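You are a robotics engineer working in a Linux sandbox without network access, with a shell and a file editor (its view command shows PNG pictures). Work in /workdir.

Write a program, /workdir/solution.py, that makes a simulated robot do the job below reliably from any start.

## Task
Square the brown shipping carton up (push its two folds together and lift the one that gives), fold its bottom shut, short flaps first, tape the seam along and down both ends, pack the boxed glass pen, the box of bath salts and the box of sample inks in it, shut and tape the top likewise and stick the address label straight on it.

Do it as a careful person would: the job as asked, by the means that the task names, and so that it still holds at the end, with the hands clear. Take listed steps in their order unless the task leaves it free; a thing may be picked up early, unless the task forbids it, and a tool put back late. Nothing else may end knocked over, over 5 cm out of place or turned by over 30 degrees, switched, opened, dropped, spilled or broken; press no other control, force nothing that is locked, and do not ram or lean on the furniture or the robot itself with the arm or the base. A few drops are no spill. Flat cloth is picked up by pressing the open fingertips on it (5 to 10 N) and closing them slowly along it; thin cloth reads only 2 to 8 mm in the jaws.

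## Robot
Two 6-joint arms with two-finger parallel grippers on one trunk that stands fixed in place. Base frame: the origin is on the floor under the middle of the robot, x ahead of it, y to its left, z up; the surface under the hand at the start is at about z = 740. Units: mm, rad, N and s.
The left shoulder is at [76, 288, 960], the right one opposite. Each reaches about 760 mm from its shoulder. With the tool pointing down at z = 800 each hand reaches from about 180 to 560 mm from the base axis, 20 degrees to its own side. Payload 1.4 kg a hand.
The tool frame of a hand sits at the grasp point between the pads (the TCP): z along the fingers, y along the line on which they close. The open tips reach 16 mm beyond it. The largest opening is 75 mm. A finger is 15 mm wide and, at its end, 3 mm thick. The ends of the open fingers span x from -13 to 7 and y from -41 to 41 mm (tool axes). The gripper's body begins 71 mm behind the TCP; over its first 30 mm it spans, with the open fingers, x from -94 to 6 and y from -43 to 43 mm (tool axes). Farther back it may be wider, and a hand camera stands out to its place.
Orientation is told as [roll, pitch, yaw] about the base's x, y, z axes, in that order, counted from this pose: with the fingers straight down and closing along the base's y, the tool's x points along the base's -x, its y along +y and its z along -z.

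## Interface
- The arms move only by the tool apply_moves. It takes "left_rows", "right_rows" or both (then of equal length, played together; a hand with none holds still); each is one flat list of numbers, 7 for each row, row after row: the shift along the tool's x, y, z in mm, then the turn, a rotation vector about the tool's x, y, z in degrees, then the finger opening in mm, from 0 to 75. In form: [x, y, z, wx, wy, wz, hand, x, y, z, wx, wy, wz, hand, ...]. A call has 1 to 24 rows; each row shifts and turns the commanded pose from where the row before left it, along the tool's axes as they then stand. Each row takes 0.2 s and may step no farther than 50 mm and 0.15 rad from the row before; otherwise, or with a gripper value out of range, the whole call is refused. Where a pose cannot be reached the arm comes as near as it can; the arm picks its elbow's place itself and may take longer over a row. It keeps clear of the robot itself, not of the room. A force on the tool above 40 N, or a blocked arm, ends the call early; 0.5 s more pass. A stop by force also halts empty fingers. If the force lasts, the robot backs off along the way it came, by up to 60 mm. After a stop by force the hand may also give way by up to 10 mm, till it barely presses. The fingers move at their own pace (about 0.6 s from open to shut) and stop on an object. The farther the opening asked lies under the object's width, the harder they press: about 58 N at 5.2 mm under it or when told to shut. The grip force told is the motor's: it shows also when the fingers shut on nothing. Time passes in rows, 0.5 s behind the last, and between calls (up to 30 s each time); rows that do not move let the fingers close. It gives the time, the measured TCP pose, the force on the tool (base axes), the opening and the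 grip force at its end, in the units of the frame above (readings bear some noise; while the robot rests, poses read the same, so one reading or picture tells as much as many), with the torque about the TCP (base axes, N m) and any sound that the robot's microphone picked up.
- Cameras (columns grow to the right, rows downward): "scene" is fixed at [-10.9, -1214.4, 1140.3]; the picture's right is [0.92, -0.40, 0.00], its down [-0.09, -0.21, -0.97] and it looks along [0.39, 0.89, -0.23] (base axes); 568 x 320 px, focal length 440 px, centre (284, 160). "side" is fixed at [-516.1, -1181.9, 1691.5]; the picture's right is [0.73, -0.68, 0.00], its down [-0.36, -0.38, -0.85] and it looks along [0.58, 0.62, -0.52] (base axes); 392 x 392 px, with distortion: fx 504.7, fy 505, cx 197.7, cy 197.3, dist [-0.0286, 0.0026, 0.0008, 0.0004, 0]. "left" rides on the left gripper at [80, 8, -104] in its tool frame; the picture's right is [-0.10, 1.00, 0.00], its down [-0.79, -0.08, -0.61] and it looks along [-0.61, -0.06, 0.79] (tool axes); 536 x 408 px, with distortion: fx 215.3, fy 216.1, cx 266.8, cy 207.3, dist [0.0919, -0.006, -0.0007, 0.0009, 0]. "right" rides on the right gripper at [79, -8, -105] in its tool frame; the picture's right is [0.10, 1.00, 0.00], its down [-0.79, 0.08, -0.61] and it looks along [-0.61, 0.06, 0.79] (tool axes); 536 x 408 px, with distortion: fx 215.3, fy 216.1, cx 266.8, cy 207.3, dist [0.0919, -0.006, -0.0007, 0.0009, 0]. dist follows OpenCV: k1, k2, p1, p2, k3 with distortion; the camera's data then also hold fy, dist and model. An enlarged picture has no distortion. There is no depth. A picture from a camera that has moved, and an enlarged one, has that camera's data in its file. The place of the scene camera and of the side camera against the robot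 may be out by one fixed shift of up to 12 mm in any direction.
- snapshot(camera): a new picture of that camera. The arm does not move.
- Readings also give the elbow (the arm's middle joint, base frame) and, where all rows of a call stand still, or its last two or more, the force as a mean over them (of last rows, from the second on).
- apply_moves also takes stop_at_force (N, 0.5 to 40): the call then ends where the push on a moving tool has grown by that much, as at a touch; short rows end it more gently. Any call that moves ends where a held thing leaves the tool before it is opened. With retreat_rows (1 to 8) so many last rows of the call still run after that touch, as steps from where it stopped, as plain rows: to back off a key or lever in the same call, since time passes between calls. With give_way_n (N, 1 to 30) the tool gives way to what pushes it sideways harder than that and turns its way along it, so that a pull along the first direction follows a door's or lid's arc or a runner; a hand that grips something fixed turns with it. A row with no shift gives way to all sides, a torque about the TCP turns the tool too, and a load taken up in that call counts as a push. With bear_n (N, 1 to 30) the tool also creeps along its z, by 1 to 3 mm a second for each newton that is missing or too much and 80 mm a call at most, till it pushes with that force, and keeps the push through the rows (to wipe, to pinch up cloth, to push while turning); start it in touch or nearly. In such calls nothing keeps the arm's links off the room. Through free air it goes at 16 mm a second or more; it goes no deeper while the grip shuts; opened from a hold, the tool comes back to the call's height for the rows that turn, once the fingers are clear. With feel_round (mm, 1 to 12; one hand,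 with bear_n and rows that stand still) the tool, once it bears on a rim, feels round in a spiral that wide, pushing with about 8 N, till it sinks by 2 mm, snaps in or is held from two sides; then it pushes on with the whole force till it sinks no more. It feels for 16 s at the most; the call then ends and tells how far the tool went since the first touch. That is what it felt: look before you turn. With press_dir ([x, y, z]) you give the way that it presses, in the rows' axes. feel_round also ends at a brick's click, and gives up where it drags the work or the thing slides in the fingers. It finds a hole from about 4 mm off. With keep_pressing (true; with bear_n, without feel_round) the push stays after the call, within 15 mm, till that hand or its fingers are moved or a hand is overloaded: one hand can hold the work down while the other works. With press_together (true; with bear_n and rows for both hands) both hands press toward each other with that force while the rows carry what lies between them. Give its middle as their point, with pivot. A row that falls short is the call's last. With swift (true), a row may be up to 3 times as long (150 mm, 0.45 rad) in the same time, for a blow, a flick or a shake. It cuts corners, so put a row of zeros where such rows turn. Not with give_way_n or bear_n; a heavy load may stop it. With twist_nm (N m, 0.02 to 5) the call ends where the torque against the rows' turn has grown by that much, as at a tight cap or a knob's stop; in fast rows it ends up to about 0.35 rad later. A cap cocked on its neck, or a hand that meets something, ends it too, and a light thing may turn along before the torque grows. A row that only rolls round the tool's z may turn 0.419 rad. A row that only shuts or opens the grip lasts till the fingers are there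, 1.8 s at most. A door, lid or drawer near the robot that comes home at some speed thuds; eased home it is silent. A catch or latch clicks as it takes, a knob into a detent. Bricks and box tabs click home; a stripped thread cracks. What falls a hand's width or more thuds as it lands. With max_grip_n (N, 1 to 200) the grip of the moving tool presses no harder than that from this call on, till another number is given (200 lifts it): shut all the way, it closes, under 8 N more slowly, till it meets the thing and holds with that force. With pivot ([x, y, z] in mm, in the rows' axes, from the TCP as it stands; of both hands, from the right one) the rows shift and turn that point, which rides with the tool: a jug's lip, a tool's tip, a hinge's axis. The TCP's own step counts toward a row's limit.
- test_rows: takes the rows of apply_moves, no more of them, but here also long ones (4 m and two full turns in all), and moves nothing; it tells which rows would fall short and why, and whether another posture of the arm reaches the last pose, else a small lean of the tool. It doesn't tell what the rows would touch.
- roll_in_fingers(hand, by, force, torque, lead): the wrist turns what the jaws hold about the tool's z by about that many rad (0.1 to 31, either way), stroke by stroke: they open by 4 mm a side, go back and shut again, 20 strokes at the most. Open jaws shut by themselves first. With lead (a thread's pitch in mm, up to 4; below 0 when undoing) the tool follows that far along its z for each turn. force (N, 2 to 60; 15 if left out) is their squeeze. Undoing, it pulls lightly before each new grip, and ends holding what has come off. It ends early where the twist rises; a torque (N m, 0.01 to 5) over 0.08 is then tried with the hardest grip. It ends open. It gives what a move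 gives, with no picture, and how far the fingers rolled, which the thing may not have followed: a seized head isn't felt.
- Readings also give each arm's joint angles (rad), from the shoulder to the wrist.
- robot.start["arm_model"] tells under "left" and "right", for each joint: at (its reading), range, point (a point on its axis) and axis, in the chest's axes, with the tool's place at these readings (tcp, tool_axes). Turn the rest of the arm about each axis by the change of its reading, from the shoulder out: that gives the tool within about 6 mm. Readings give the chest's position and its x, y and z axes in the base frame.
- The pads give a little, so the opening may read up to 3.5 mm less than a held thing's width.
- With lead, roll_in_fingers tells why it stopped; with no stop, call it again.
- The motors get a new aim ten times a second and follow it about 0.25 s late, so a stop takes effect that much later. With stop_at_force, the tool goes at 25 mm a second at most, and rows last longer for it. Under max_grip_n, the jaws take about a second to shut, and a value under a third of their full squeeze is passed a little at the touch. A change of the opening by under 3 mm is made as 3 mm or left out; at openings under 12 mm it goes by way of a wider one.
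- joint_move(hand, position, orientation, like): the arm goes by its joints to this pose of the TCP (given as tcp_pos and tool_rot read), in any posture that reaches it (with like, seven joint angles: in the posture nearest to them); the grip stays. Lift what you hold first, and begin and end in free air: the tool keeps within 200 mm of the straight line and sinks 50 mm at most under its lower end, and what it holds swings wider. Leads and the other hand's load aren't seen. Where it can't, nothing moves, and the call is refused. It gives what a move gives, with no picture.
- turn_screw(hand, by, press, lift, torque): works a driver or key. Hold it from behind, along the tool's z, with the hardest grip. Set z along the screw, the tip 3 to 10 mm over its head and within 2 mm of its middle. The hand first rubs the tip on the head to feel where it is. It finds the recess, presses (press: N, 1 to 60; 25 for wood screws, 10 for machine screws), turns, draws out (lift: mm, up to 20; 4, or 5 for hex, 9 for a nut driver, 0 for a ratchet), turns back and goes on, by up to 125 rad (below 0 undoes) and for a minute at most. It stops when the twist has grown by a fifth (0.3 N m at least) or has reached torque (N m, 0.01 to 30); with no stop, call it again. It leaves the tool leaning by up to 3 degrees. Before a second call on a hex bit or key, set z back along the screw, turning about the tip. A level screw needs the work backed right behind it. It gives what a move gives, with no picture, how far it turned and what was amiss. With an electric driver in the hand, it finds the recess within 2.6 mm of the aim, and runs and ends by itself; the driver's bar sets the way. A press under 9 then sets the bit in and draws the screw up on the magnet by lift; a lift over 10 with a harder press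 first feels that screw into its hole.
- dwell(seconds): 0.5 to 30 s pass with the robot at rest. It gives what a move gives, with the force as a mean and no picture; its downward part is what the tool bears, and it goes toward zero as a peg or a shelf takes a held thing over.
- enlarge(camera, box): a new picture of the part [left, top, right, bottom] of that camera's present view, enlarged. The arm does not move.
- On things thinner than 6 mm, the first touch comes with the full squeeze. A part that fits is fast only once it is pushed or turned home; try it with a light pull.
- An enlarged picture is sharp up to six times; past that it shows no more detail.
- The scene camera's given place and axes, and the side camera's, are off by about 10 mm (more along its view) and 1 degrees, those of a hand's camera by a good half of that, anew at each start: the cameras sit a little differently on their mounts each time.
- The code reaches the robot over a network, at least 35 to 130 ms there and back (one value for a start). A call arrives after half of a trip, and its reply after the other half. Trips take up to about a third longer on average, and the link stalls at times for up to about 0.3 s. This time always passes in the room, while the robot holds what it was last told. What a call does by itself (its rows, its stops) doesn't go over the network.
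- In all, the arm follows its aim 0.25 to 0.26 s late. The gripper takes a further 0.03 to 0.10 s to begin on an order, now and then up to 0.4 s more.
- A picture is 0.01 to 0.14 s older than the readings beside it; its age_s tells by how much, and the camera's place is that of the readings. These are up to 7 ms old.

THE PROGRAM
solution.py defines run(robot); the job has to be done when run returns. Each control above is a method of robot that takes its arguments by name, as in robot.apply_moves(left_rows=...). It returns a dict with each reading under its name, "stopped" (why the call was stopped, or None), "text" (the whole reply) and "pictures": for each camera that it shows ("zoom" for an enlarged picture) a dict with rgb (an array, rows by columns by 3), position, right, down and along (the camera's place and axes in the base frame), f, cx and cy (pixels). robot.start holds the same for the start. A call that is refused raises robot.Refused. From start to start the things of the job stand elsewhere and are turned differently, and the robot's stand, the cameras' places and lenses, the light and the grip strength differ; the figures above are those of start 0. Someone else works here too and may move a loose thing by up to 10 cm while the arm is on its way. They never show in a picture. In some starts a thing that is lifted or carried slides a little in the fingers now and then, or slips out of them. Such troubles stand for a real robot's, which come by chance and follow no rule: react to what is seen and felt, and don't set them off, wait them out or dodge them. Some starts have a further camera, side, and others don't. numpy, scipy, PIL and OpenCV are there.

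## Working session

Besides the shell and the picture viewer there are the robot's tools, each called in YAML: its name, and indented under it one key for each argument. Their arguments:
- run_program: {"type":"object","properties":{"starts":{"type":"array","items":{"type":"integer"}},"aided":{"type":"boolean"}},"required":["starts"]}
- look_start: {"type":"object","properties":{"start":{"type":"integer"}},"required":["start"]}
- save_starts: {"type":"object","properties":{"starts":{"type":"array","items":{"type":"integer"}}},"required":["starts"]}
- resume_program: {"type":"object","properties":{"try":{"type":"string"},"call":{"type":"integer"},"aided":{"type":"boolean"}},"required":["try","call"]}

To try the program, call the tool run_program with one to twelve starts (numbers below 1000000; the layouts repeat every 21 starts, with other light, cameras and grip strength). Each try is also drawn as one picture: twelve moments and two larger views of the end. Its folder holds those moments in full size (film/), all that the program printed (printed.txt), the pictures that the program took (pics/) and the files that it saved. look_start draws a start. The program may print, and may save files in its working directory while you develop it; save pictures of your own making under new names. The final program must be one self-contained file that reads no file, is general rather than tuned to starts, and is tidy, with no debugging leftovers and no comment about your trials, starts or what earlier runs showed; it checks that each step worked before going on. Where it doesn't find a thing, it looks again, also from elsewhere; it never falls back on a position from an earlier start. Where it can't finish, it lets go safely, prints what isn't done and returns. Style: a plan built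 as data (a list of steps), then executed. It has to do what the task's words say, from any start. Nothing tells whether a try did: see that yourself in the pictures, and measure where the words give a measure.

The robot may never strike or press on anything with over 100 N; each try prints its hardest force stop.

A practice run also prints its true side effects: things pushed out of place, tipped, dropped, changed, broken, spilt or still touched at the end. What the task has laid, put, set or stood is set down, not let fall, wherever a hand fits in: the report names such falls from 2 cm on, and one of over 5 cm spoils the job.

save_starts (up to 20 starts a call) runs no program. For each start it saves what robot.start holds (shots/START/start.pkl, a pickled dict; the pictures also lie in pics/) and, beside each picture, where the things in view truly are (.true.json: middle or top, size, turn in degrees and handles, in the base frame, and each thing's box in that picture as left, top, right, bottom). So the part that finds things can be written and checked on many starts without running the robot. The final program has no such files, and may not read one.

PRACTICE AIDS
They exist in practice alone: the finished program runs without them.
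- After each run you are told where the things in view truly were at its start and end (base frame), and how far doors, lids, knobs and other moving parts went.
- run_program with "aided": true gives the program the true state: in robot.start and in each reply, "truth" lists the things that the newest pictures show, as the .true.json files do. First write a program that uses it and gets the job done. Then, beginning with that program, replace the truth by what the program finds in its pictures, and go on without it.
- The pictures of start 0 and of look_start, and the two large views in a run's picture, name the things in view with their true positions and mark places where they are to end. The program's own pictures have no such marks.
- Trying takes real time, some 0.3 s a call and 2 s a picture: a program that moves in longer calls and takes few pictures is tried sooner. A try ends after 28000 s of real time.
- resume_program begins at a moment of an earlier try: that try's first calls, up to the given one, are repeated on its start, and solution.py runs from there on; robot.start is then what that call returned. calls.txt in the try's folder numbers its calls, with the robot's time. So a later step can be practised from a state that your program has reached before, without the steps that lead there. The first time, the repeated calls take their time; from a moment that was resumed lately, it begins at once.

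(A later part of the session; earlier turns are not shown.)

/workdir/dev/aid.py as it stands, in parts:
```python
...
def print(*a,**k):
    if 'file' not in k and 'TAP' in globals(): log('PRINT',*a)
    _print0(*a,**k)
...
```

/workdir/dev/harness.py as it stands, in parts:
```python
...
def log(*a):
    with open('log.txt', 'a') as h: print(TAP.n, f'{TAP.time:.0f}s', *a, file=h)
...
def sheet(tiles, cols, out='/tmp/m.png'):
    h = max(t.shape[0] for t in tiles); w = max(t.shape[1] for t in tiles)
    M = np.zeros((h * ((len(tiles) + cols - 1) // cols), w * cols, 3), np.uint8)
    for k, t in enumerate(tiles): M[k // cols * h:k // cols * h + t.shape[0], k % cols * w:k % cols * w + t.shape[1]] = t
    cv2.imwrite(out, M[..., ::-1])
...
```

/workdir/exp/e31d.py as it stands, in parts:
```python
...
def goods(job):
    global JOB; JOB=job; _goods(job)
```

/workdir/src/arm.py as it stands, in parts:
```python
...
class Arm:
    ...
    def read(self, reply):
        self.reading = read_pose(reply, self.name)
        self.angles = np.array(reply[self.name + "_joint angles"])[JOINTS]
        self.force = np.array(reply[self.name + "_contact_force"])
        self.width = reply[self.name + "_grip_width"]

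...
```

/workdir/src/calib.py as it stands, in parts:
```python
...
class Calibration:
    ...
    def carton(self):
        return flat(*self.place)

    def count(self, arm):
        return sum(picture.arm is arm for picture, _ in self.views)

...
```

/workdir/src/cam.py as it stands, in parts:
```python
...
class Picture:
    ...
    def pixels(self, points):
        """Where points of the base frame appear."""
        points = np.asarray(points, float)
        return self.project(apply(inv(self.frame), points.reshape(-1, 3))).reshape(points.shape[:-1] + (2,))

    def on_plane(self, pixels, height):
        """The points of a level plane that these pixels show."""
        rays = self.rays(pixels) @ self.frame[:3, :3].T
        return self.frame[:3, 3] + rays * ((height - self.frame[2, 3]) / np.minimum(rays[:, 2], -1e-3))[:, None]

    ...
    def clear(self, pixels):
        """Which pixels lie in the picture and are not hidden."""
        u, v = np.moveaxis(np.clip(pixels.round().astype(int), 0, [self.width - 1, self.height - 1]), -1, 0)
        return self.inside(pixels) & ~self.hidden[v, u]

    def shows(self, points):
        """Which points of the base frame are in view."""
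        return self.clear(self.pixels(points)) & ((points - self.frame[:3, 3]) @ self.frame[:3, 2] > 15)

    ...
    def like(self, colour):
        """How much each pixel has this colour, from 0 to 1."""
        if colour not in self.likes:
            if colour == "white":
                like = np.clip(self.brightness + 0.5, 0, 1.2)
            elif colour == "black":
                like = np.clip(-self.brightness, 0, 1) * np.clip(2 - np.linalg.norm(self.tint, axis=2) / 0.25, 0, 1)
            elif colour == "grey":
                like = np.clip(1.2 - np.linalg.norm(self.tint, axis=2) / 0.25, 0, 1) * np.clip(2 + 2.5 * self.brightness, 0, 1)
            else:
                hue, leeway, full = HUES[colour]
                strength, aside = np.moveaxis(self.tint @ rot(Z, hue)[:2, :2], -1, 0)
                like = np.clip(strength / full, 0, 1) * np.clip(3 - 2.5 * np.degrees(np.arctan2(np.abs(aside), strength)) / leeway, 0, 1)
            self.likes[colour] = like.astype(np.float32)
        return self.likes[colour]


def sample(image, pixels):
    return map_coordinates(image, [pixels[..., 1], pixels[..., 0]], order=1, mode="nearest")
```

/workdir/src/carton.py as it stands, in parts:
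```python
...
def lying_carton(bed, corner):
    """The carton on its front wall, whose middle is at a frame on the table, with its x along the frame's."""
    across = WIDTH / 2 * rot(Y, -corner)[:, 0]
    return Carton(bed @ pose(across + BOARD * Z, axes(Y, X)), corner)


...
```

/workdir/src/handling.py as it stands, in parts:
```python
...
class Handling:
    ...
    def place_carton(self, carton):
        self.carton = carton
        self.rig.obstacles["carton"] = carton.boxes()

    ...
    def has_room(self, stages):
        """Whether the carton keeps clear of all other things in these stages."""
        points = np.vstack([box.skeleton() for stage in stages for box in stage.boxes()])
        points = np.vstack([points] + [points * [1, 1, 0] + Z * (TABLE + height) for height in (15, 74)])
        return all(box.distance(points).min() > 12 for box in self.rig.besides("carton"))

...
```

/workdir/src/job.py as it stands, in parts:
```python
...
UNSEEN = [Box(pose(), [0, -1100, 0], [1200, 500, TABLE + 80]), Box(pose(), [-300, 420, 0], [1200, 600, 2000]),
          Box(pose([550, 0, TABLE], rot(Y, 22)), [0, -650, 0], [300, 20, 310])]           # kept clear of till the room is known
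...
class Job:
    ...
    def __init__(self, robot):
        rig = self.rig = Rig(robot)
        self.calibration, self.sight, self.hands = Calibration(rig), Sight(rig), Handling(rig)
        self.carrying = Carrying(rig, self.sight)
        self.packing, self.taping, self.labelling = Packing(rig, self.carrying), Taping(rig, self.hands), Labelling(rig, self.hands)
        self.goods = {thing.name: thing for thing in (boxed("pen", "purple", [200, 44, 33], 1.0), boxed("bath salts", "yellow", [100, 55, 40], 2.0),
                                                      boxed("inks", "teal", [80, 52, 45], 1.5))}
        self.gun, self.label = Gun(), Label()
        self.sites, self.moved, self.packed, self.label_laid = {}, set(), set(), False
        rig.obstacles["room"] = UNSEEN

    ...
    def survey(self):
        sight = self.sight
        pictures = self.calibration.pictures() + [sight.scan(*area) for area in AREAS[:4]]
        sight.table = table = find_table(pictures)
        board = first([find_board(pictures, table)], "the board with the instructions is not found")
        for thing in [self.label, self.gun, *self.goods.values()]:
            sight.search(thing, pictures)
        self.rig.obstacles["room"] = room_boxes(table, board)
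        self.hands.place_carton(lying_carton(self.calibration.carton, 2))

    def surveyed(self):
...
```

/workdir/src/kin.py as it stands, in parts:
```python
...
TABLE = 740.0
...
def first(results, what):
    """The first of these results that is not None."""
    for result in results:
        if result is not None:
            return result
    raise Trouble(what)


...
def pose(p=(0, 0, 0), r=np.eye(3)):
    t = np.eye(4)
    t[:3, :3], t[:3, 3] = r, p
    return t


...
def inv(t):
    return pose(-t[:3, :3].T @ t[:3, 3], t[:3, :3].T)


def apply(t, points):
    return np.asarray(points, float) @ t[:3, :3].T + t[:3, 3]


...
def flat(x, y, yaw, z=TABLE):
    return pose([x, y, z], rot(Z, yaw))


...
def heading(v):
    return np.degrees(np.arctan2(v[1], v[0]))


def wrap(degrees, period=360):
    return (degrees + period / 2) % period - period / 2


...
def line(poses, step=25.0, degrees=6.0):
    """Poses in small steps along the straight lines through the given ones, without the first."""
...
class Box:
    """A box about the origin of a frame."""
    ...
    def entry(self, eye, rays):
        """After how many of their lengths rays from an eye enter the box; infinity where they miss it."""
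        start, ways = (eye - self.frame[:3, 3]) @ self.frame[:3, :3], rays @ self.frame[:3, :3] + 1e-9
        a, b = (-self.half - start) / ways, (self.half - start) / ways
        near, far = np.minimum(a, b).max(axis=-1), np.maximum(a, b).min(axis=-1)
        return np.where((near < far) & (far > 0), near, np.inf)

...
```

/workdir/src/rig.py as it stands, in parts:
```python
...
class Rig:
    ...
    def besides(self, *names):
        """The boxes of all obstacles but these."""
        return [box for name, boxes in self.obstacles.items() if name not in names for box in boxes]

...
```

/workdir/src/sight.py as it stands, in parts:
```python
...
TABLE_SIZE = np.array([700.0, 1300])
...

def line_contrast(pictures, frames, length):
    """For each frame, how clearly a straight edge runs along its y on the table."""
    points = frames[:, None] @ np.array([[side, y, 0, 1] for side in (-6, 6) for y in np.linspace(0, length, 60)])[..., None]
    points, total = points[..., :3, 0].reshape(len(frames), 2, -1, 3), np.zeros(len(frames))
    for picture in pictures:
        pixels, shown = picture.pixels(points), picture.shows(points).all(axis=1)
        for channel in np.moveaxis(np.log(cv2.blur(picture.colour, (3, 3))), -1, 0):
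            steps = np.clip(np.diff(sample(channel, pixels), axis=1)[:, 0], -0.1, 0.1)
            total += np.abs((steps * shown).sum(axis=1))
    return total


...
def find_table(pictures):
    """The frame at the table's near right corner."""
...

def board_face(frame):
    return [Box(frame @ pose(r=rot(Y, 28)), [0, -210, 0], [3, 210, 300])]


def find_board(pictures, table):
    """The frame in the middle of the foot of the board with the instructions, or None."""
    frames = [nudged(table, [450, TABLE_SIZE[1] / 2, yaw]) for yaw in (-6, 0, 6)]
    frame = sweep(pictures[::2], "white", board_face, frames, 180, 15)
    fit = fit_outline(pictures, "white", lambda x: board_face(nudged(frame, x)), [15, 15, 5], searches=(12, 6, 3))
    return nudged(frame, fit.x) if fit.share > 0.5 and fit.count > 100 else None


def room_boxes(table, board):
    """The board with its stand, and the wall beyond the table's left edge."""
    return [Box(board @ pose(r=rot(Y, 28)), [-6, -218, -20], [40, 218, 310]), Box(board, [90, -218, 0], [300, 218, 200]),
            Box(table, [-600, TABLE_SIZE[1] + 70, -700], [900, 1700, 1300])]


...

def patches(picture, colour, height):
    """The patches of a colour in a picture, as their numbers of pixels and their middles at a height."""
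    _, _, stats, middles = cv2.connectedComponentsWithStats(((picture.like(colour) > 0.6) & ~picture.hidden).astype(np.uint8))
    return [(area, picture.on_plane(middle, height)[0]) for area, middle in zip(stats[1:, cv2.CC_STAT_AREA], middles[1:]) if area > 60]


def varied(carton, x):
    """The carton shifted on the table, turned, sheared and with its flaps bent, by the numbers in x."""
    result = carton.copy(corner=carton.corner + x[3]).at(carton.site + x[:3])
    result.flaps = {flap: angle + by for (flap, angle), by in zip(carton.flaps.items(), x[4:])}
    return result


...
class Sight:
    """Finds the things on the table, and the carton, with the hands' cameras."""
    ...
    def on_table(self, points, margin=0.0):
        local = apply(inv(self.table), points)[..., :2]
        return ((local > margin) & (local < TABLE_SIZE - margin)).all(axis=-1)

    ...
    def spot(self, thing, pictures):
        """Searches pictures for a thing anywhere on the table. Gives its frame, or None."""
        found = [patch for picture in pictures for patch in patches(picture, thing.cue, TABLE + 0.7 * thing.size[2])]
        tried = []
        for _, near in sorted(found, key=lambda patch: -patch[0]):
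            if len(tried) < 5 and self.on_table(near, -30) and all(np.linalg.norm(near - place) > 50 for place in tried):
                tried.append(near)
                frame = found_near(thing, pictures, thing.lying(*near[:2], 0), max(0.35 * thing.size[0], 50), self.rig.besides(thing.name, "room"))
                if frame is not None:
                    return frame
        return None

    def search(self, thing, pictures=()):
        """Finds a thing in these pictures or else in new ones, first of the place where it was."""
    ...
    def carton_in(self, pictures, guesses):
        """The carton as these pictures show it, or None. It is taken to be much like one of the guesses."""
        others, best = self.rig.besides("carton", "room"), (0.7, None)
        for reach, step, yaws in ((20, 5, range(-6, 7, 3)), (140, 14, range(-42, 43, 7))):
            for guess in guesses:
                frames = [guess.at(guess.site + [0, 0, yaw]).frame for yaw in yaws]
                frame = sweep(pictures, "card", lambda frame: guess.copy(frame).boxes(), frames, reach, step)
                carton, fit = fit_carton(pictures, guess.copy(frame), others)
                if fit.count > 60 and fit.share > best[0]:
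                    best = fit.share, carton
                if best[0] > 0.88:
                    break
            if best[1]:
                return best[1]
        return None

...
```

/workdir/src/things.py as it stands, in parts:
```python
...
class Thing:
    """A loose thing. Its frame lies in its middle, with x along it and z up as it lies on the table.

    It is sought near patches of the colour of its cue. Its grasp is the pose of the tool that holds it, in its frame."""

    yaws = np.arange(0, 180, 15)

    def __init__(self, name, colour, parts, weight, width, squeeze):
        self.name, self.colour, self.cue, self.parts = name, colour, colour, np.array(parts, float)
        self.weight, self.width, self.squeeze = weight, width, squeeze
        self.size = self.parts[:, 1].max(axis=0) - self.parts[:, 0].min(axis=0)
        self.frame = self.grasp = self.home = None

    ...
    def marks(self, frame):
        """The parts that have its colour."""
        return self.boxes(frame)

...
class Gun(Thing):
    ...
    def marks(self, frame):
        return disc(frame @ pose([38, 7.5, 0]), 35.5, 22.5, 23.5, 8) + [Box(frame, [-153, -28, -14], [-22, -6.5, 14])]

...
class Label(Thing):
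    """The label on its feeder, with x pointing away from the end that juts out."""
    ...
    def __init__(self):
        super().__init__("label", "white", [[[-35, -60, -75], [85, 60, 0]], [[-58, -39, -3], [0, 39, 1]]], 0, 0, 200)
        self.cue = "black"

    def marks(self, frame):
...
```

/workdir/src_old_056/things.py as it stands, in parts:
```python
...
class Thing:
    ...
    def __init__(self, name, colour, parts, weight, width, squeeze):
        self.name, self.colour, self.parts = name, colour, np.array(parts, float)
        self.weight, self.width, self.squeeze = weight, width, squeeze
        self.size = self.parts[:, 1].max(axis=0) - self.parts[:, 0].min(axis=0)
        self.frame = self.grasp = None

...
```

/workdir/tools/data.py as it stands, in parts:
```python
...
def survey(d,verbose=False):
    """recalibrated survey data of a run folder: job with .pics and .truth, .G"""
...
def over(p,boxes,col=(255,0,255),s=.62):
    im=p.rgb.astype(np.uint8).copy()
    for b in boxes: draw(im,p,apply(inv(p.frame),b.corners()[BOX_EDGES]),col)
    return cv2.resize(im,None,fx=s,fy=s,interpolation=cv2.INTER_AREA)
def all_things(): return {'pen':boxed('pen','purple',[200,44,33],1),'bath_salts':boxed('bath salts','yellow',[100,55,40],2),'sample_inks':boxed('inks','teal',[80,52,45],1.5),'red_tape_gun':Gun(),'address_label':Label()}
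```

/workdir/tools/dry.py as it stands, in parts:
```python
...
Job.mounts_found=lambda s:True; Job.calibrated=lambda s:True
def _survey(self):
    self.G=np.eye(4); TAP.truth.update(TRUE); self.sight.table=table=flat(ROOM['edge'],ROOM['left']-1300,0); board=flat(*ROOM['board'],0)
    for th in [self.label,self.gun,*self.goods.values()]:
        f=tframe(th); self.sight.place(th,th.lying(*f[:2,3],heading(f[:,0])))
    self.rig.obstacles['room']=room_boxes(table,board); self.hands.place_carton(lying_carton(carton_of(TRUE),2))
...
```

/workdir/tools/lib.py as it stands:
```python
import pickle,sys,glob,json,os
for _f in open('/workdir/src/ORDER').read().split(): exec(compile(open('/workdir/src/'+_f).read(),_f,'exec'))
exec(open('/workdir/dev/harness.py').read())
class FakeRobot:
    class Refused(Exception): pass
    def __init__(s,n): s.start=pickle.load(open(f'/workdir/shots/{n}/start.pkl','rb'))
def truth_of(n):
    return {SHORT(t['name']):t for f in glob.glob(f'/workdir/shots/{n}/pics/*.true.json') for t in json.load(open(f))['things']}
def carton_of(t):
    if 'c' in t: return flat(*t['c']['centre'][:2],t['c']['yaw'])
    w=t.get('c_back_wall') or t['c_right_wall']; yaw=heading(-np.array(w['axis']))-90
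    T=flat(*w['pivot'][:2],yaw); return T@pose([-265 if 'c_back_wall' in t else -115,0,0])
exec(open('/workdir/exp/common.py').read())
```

```bash
cd /workdir && cat > /tmp/sv.py <<'E'
exec(open('/workdir/tools/data.py').read())
np.set_printoptions(precision=0); tiles=[]
for d in sorted(sum((glob.glob('/workdir/runs/'+a+'*') for a in sys.argv[1:]),[])):
    job=survey(d); ps=job.pics; t0=time.time(); Gi=inv(job.G); job.rig.obstacles={}; s=Sight(job.rig)
    s.table=Tb=find_table(ps); B=find_board(ps,Tb); t=Gi@Tb; b=Gi@B if B is not None else np.eye(4)
    out=[f"{d.split('start')[1]} G{heading(job.G[:,0]):.1f} table{t[:2,3]}{heading(t[:,0]):.1f} board{b[:2,3]}{heading(b[:,0]):.0f}"]; boxes=[Box(Tb,[0,0,-1],[700,1300,0])]
    for k,th in all_things().items():
        f=s.spot(th,ps)
        tr=job.truth.get(k)
        if f is None or tr is None: out.append(k[:3]+(' NONE' if f is None else ' ?')); continue
        boxes+=th.marks(f); f=Gi@f; out.append(f"{f[:2,3]-tr['centre'][:2]}{wrap(heading(f[:,0])-tr['yaw']-90*(th.name=='label'),360 if 'gun' in k else 180):.1f}")
    print(*out,round(time.time()-t0,1))
E
python3 /tmp/sv.py 056
```

```text
0 G2.3 table[ 286. -905.]1.7 board[ 577. -274.]-0 [3. 0.]-0.6 [ 5. -1.]0.1 [ 2. -2.]-0.5 [-5. -2.]0.6 add NONE 2.5
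15 G0.4 table[ 189. -956.]0.4 board[ 640. -312.]-3 [-0.  5.]0.0 [-2.  5.]-1.3 [-4.  6.]-3.9 [-1. -2.]0.3 add NONE 2.2
7 G-0.3 table[ 282. -948.]-0.5 board[ 760. -274.]0 [ 3. -0.]0.6 [4. 0.]-0.3 [-2. -3.]0.4 [-1. -4.]0.1 [-4. -1.]-0.1 2.1
9 G-1.5 table[ 387. -859.]-0.1 board[ 858. -209.]-3 [ 3. -1.]-1.8 [ 2. -5.]-1.3 [ 2. -2.]-0.7 [-2. -0.]0.4 [-4. -6.]1.0 2.1
```

```bash
cd /workdir && cat > /tmp/l1.py <<'E'
exec(open('/workdir/tools/data.py').read())
tiles=[]
for d in ['/workdir/runs/056_start0','/workdir/runs/056_start15']:
    job=survey(d); ps=job.pics; th=Label(); job.rig.obstacles={}; s=Sight(job.rig); s.table=find_table(ps)
    found=sorted([(a,p[:2].round().tolist(),k) for k,pic in enumerate(ps) for a,p in patches(pic,'black',TABLE+53) if s.on_table(p,-30)],reverse=True); print(found[:12],apply(job.G,job.truth['address_label']['centre']))
    for k in (14,15):
        tiles+=[over(ps[k],[Box(s.table,[0,0,-1],[700,1300,0])]),cv2.resize(np.dstack([ps[k].like('black')*255*~ps[k].hidden,ps[k].like('white')*200,ps[k].hidden*100]).astype(np.uint8),None,fx=.62,fy=.62)]
sheet(tiles,4,'/workdir/pics/m.png')
E
python3 /tmp/l1.py
```

```text
[(np.int32(12395), [512.0, -14.0], 11), (np.int32(5980), [425.0, 56.0], 9), (np.int32(5631), [242.0, -183.0], 10), (np.int32(4245), [474.0, 46.0], 4), (np.int32(3261), [322.0, 58.0], 8), (np.int32(3109), [578.0, -138.0], 3), (np.int32(2911), [512.0, 2.0], 2), (np.int32(2886), [462.0, 59.0], 13), (np.int32(2865), [270.0, 94.0], 12), (np.int32(2538), [462.0, 52.0], 7), (np.int32(1963), [579.0, -141.0], 6), (np.int32(1643), [482.0, 91.0], 14)] [517.   78.2 815. ]
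[(np.int32(16907), [267.0, -90.0], 1), (np.int32(9618), [270.0, -27.0], 13), (np.int32(8937), [158.0, -164.0], 13), (np.int32(8768), [254.0, -65.0], 3), (np.int32(6932), [343.0, -82.0], 10), (np.int32(5046), [276.0, -57.0], 9), (np.int32(4310), [493.0, -53.0], 0), (np.int32(3521), [152.0, -263.0], 12), (np.int32(3120), [493.0, -71.0], 17), (np.int32(1499), [168.0, 157.0], 14), (np.int32(1370), [194.0, -119.0], 10), (np.int32(1305), [476.0, -74.0], 5)] [487.8  20.  815. ]
```

View /workdir/pics/m.png

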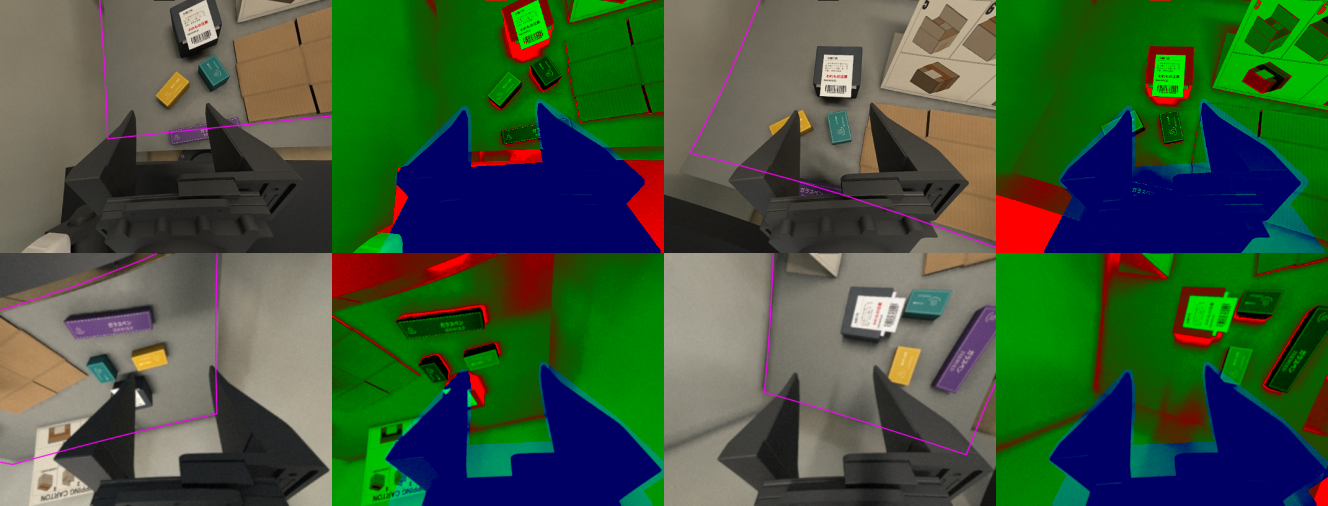

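```bash
cd /workdir && python3 - <<'P'
def sub(f,a,b,n=1):
    s=open('/workdir/src/'+f).read(); assert s.count(a)>=1,(f,a); open('/workdir/src/'+f,'w').write(s.replace(a,b) if n==0 else s.replace(a,b,n))
s=open('src/sight.py').read()
a=s.index('def line_contrast'); b=s.index('def board_face')
s=s[:a]+'''def steps_across(picture, image, frames, length):
    """For each frame, by how much an image of the table grows across a line along the frame's y, summed along that line."""
    points = frames[:, None] @ np.array([[side, y, 0, 1] for side in (-7, 7) for y in np.linspace(0, length, 60)])[..., None]
    points = points[..., :3, 0].reshape(len(frames), 2, -1, 3)
    steps = np.diff(sample(cv2.blur(image, (3, 3)), picture.pixels(points)), axis=1)[:, 0]
    return (np.clip(steps, -0.1, 0.1) * picture.shows(points).all(axis=1)).sum(axis=1)


def find_table(pictures, nearest):
    """The frame at the near right corner of the table, on which something lies at this distance ahead."""
    fronts = np.array([flat(x, -250, yaw) @ pose(-650 * Y) for x in np.arange(120, nearest + 25, 4) for yaw in np.arange(-4, 4.1, 0.8)])
    front = fronts[sum(steps_across(picture, picture.like("grey") / 4, fronts, 1200) for picture in pictures).argmax()]
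    corners = np.array([front @ pose(Y * y) for y in np.arange(-160, 161, 5)])
    sides = sum(np.abs(steps_across(picture, channel, corners @ flat(0, y, -90, 0), 600)) for picture in pictures
                for channel in np.moveaxis(np.log(picture.colour), -1, 0) for y in (0, TABLE_SIZE[1]))
    return corners[sides.argmax()]


'''+s[b:]
a=s.index('def patches'); b=s.index('def varied')
s=s[:a]+'''def patches(picture, colour, height, others):
    """The patches of a colour that may be things with their tops at this height, as their numbers of pixels and their middles."""
    mask = (picture.like(colour) > (0.85 if colour == "white" else 0.6)) & ~picture.hidden
    _, _, stats, middles = cv2.connectedComponentsWithStats(mask.astype(np.uint8))
    counts, middles, eye = stats[:, cv2.CC_STAT_AREA], picture.on_plane(np.nan_to_num(middles), height), picture.frame[:3, 3]
    areas = counts * (((middles - eye) @ picture.frame[:3, 2]) / picture.focal[0]) ** 2
    good = (counts > 50) & (areas > 700) & (areas < 22000) & np.all([box.entry(eye, middles - eye) > 1.3 for box in others], axis=0)
    return list(zip(counts[good], middles[good]))


'''+s[b:]
open('src/sight.py','w').write(s)
sub('sight.py','''        found = [patch for picture in pictures for patch in patches(picture, thing.cue, TABLE + 0.7 * thing.size[2])]
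''','''        found = [patch for picture in pictures for patch in patches(picture, thing.colour, TABLE + thing.size[2], self.rig.obstacles["room"])]
''')
sub('sight.py','besides(thing.name, "room")','besides(thing.name, "unseen")',0)
sub('sight.py','besides("carton", "room")','besides("carton")',0)
sub('things.py','self.name, self.colour, self.cue, self.parts = name, colour, colour,','self.name, self.colour, self.parts = name, colour,')
sub('things.py','''        self.cue = "black"
''','')
sub('things.py','It is sought near patches of the colour of its cue. Its grasp','Its grasp')
sub('cam.py','''            elif colour == "black":
                like = np.clip(-self.brightness, 0, 1) * np.clip(2 - np.linalg.norm(self.tint, axis=2) / 0.25, 0, 1)
''','')
sub('job.py','rig.obstacles["room"] = UNSEEN','rig.obstacles["unseen"] = UNSEEN')
sub('job.py','''        sight.table = table = find_table(pictures)
        board = first([find_board(pictures, table)], "the board with the instructions is not found")
        for thing in [self.label, self.gun, *self.goods.values()]:
            sight.search(thing, pictures)
        self.rig.obstacles["room"] = room_boxes(table, board)
        self.hands.place_carton(lying_carton(self.calibration.carton, 2))
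''','''        carton = lying_carton(self.calibration.carton, 2)
        sight.table = table = find_table(pictures, carton.corners()[:, 0].min())
        self.rig.obstacles["room"] = room_boxes(table, first([find_board(pictures, table)], "the board with the instructions is not found"))
        for thing in [self.label, self.gun, *self.goods.values()]:
            sight.search(thing, pictures)
        self.hands.place_carton(carton)
        self.calibration.views.clear()
        del self.rig.obstacles["unseen"]
''')
P
sed -i 's/s.table=Tb=find_table(ps); B=find_board(ps,Tb);/s.table=Tb=find_table(ps,lying_carton(job.cal.carton,2).corners()[:,0].min()); B=find_board(ps,Tb); job.rig.obstacles["room"]=room_boxes(Tb,B);/' /tmp/sv.py
sed -i 's/    if k>=2: job.calibration.views=\[\]\n//; s/^def _survey(self):/def _survey(self):\n    del self.rig.obstacles["unseen"]/' tools/dry.py
python3 /tmp/sv.py 056
```

```text
0 G2.3 table[ 184. -903.]-0.7 board[ 577. -274.]-0 [3. 0.]-0.6 [ 5. -1.]0.2 [ 2. -2.]-0.6 [-5. -2.]0.6 [ 4. -2.]-0.5 2.2
15 G0.4 table[ 190. -961.]1.2 board[ 640. -312.]-3 [-1.  5.]0.0 [-2.  5.]-1.4 [-4.  6.]-4.3 [-1. -2.]0.3 [-4.  4.]-0.7 1.7
7 G-0.3 table[ 284. -948.]-0.5 board[ 760. -274.]0 [ 3. -0.]0.6 [4. 0.]-0.3 [-2. -3.]0.6 [-1. -4.]0.1 [-4. -1.]-0.1 2.2
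9 G-1.5 table[ 362. -849.]-1.7 board[ 858. -209.]-3 [ 3. -1.]-1.8 [ 2. -5.]-1.4 [ 2. -2.]-0.5 [-2. -0.]0.4 [-4. -6.]0.7 2.3
```

```bash
cd /workdir && ls && cat build.sh && wc -l src/*.py dev/*.py tools/*.py
```

```text
build.sh
dev
exp
pics
runs
shots
solution.py
src
src_old_055
src_old_056
start0
tools
#!/bin/bash
# build.sh [extra files...]: sources + harness + extras -> solution.py ; no extras = final program
cd /workdir
python3 - "$@" <<'P'
import sys
parts=[open('src/'+f).read().strip('\n') for f in open('src/ORDER').read().split()]
if len(sys.argv)>1: parts+=[open(f).read().strip('\n') for f in ['dev/harness.py']+sys.argv[1:]]
s='\n\n\n'.join(parts)+'\n'
compile(s,'solution.py','exec'); open('solution.py','w').write(s)
P
   221 src/arm.py
   150 src/calib.py
   113 src/cam.py
   122 src/carrying.py
    98 src/carton.py
   146 src/fit.py
   285 src/handling.py
   378 src/job.py
   242 src/kin.py
    96 src/label.py
    61 src/packing.py
   375 src/rig.py
   220 src/sight.py
   123 src/taping.py
    94 src/things.py
   125 dev/aid.py
   131 dev/harness.py
    60 tools/calib1.py
    32 tools/calib2.py
    19 tools/data.py
    54 tools/dry.py
    47 tools/finger.py
    13 tools/lib.py
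    25 tools/maps.py
    12 tools/mont.py
    15 tools/stiff.py
     9 tools/truths.py
  3266 total
```

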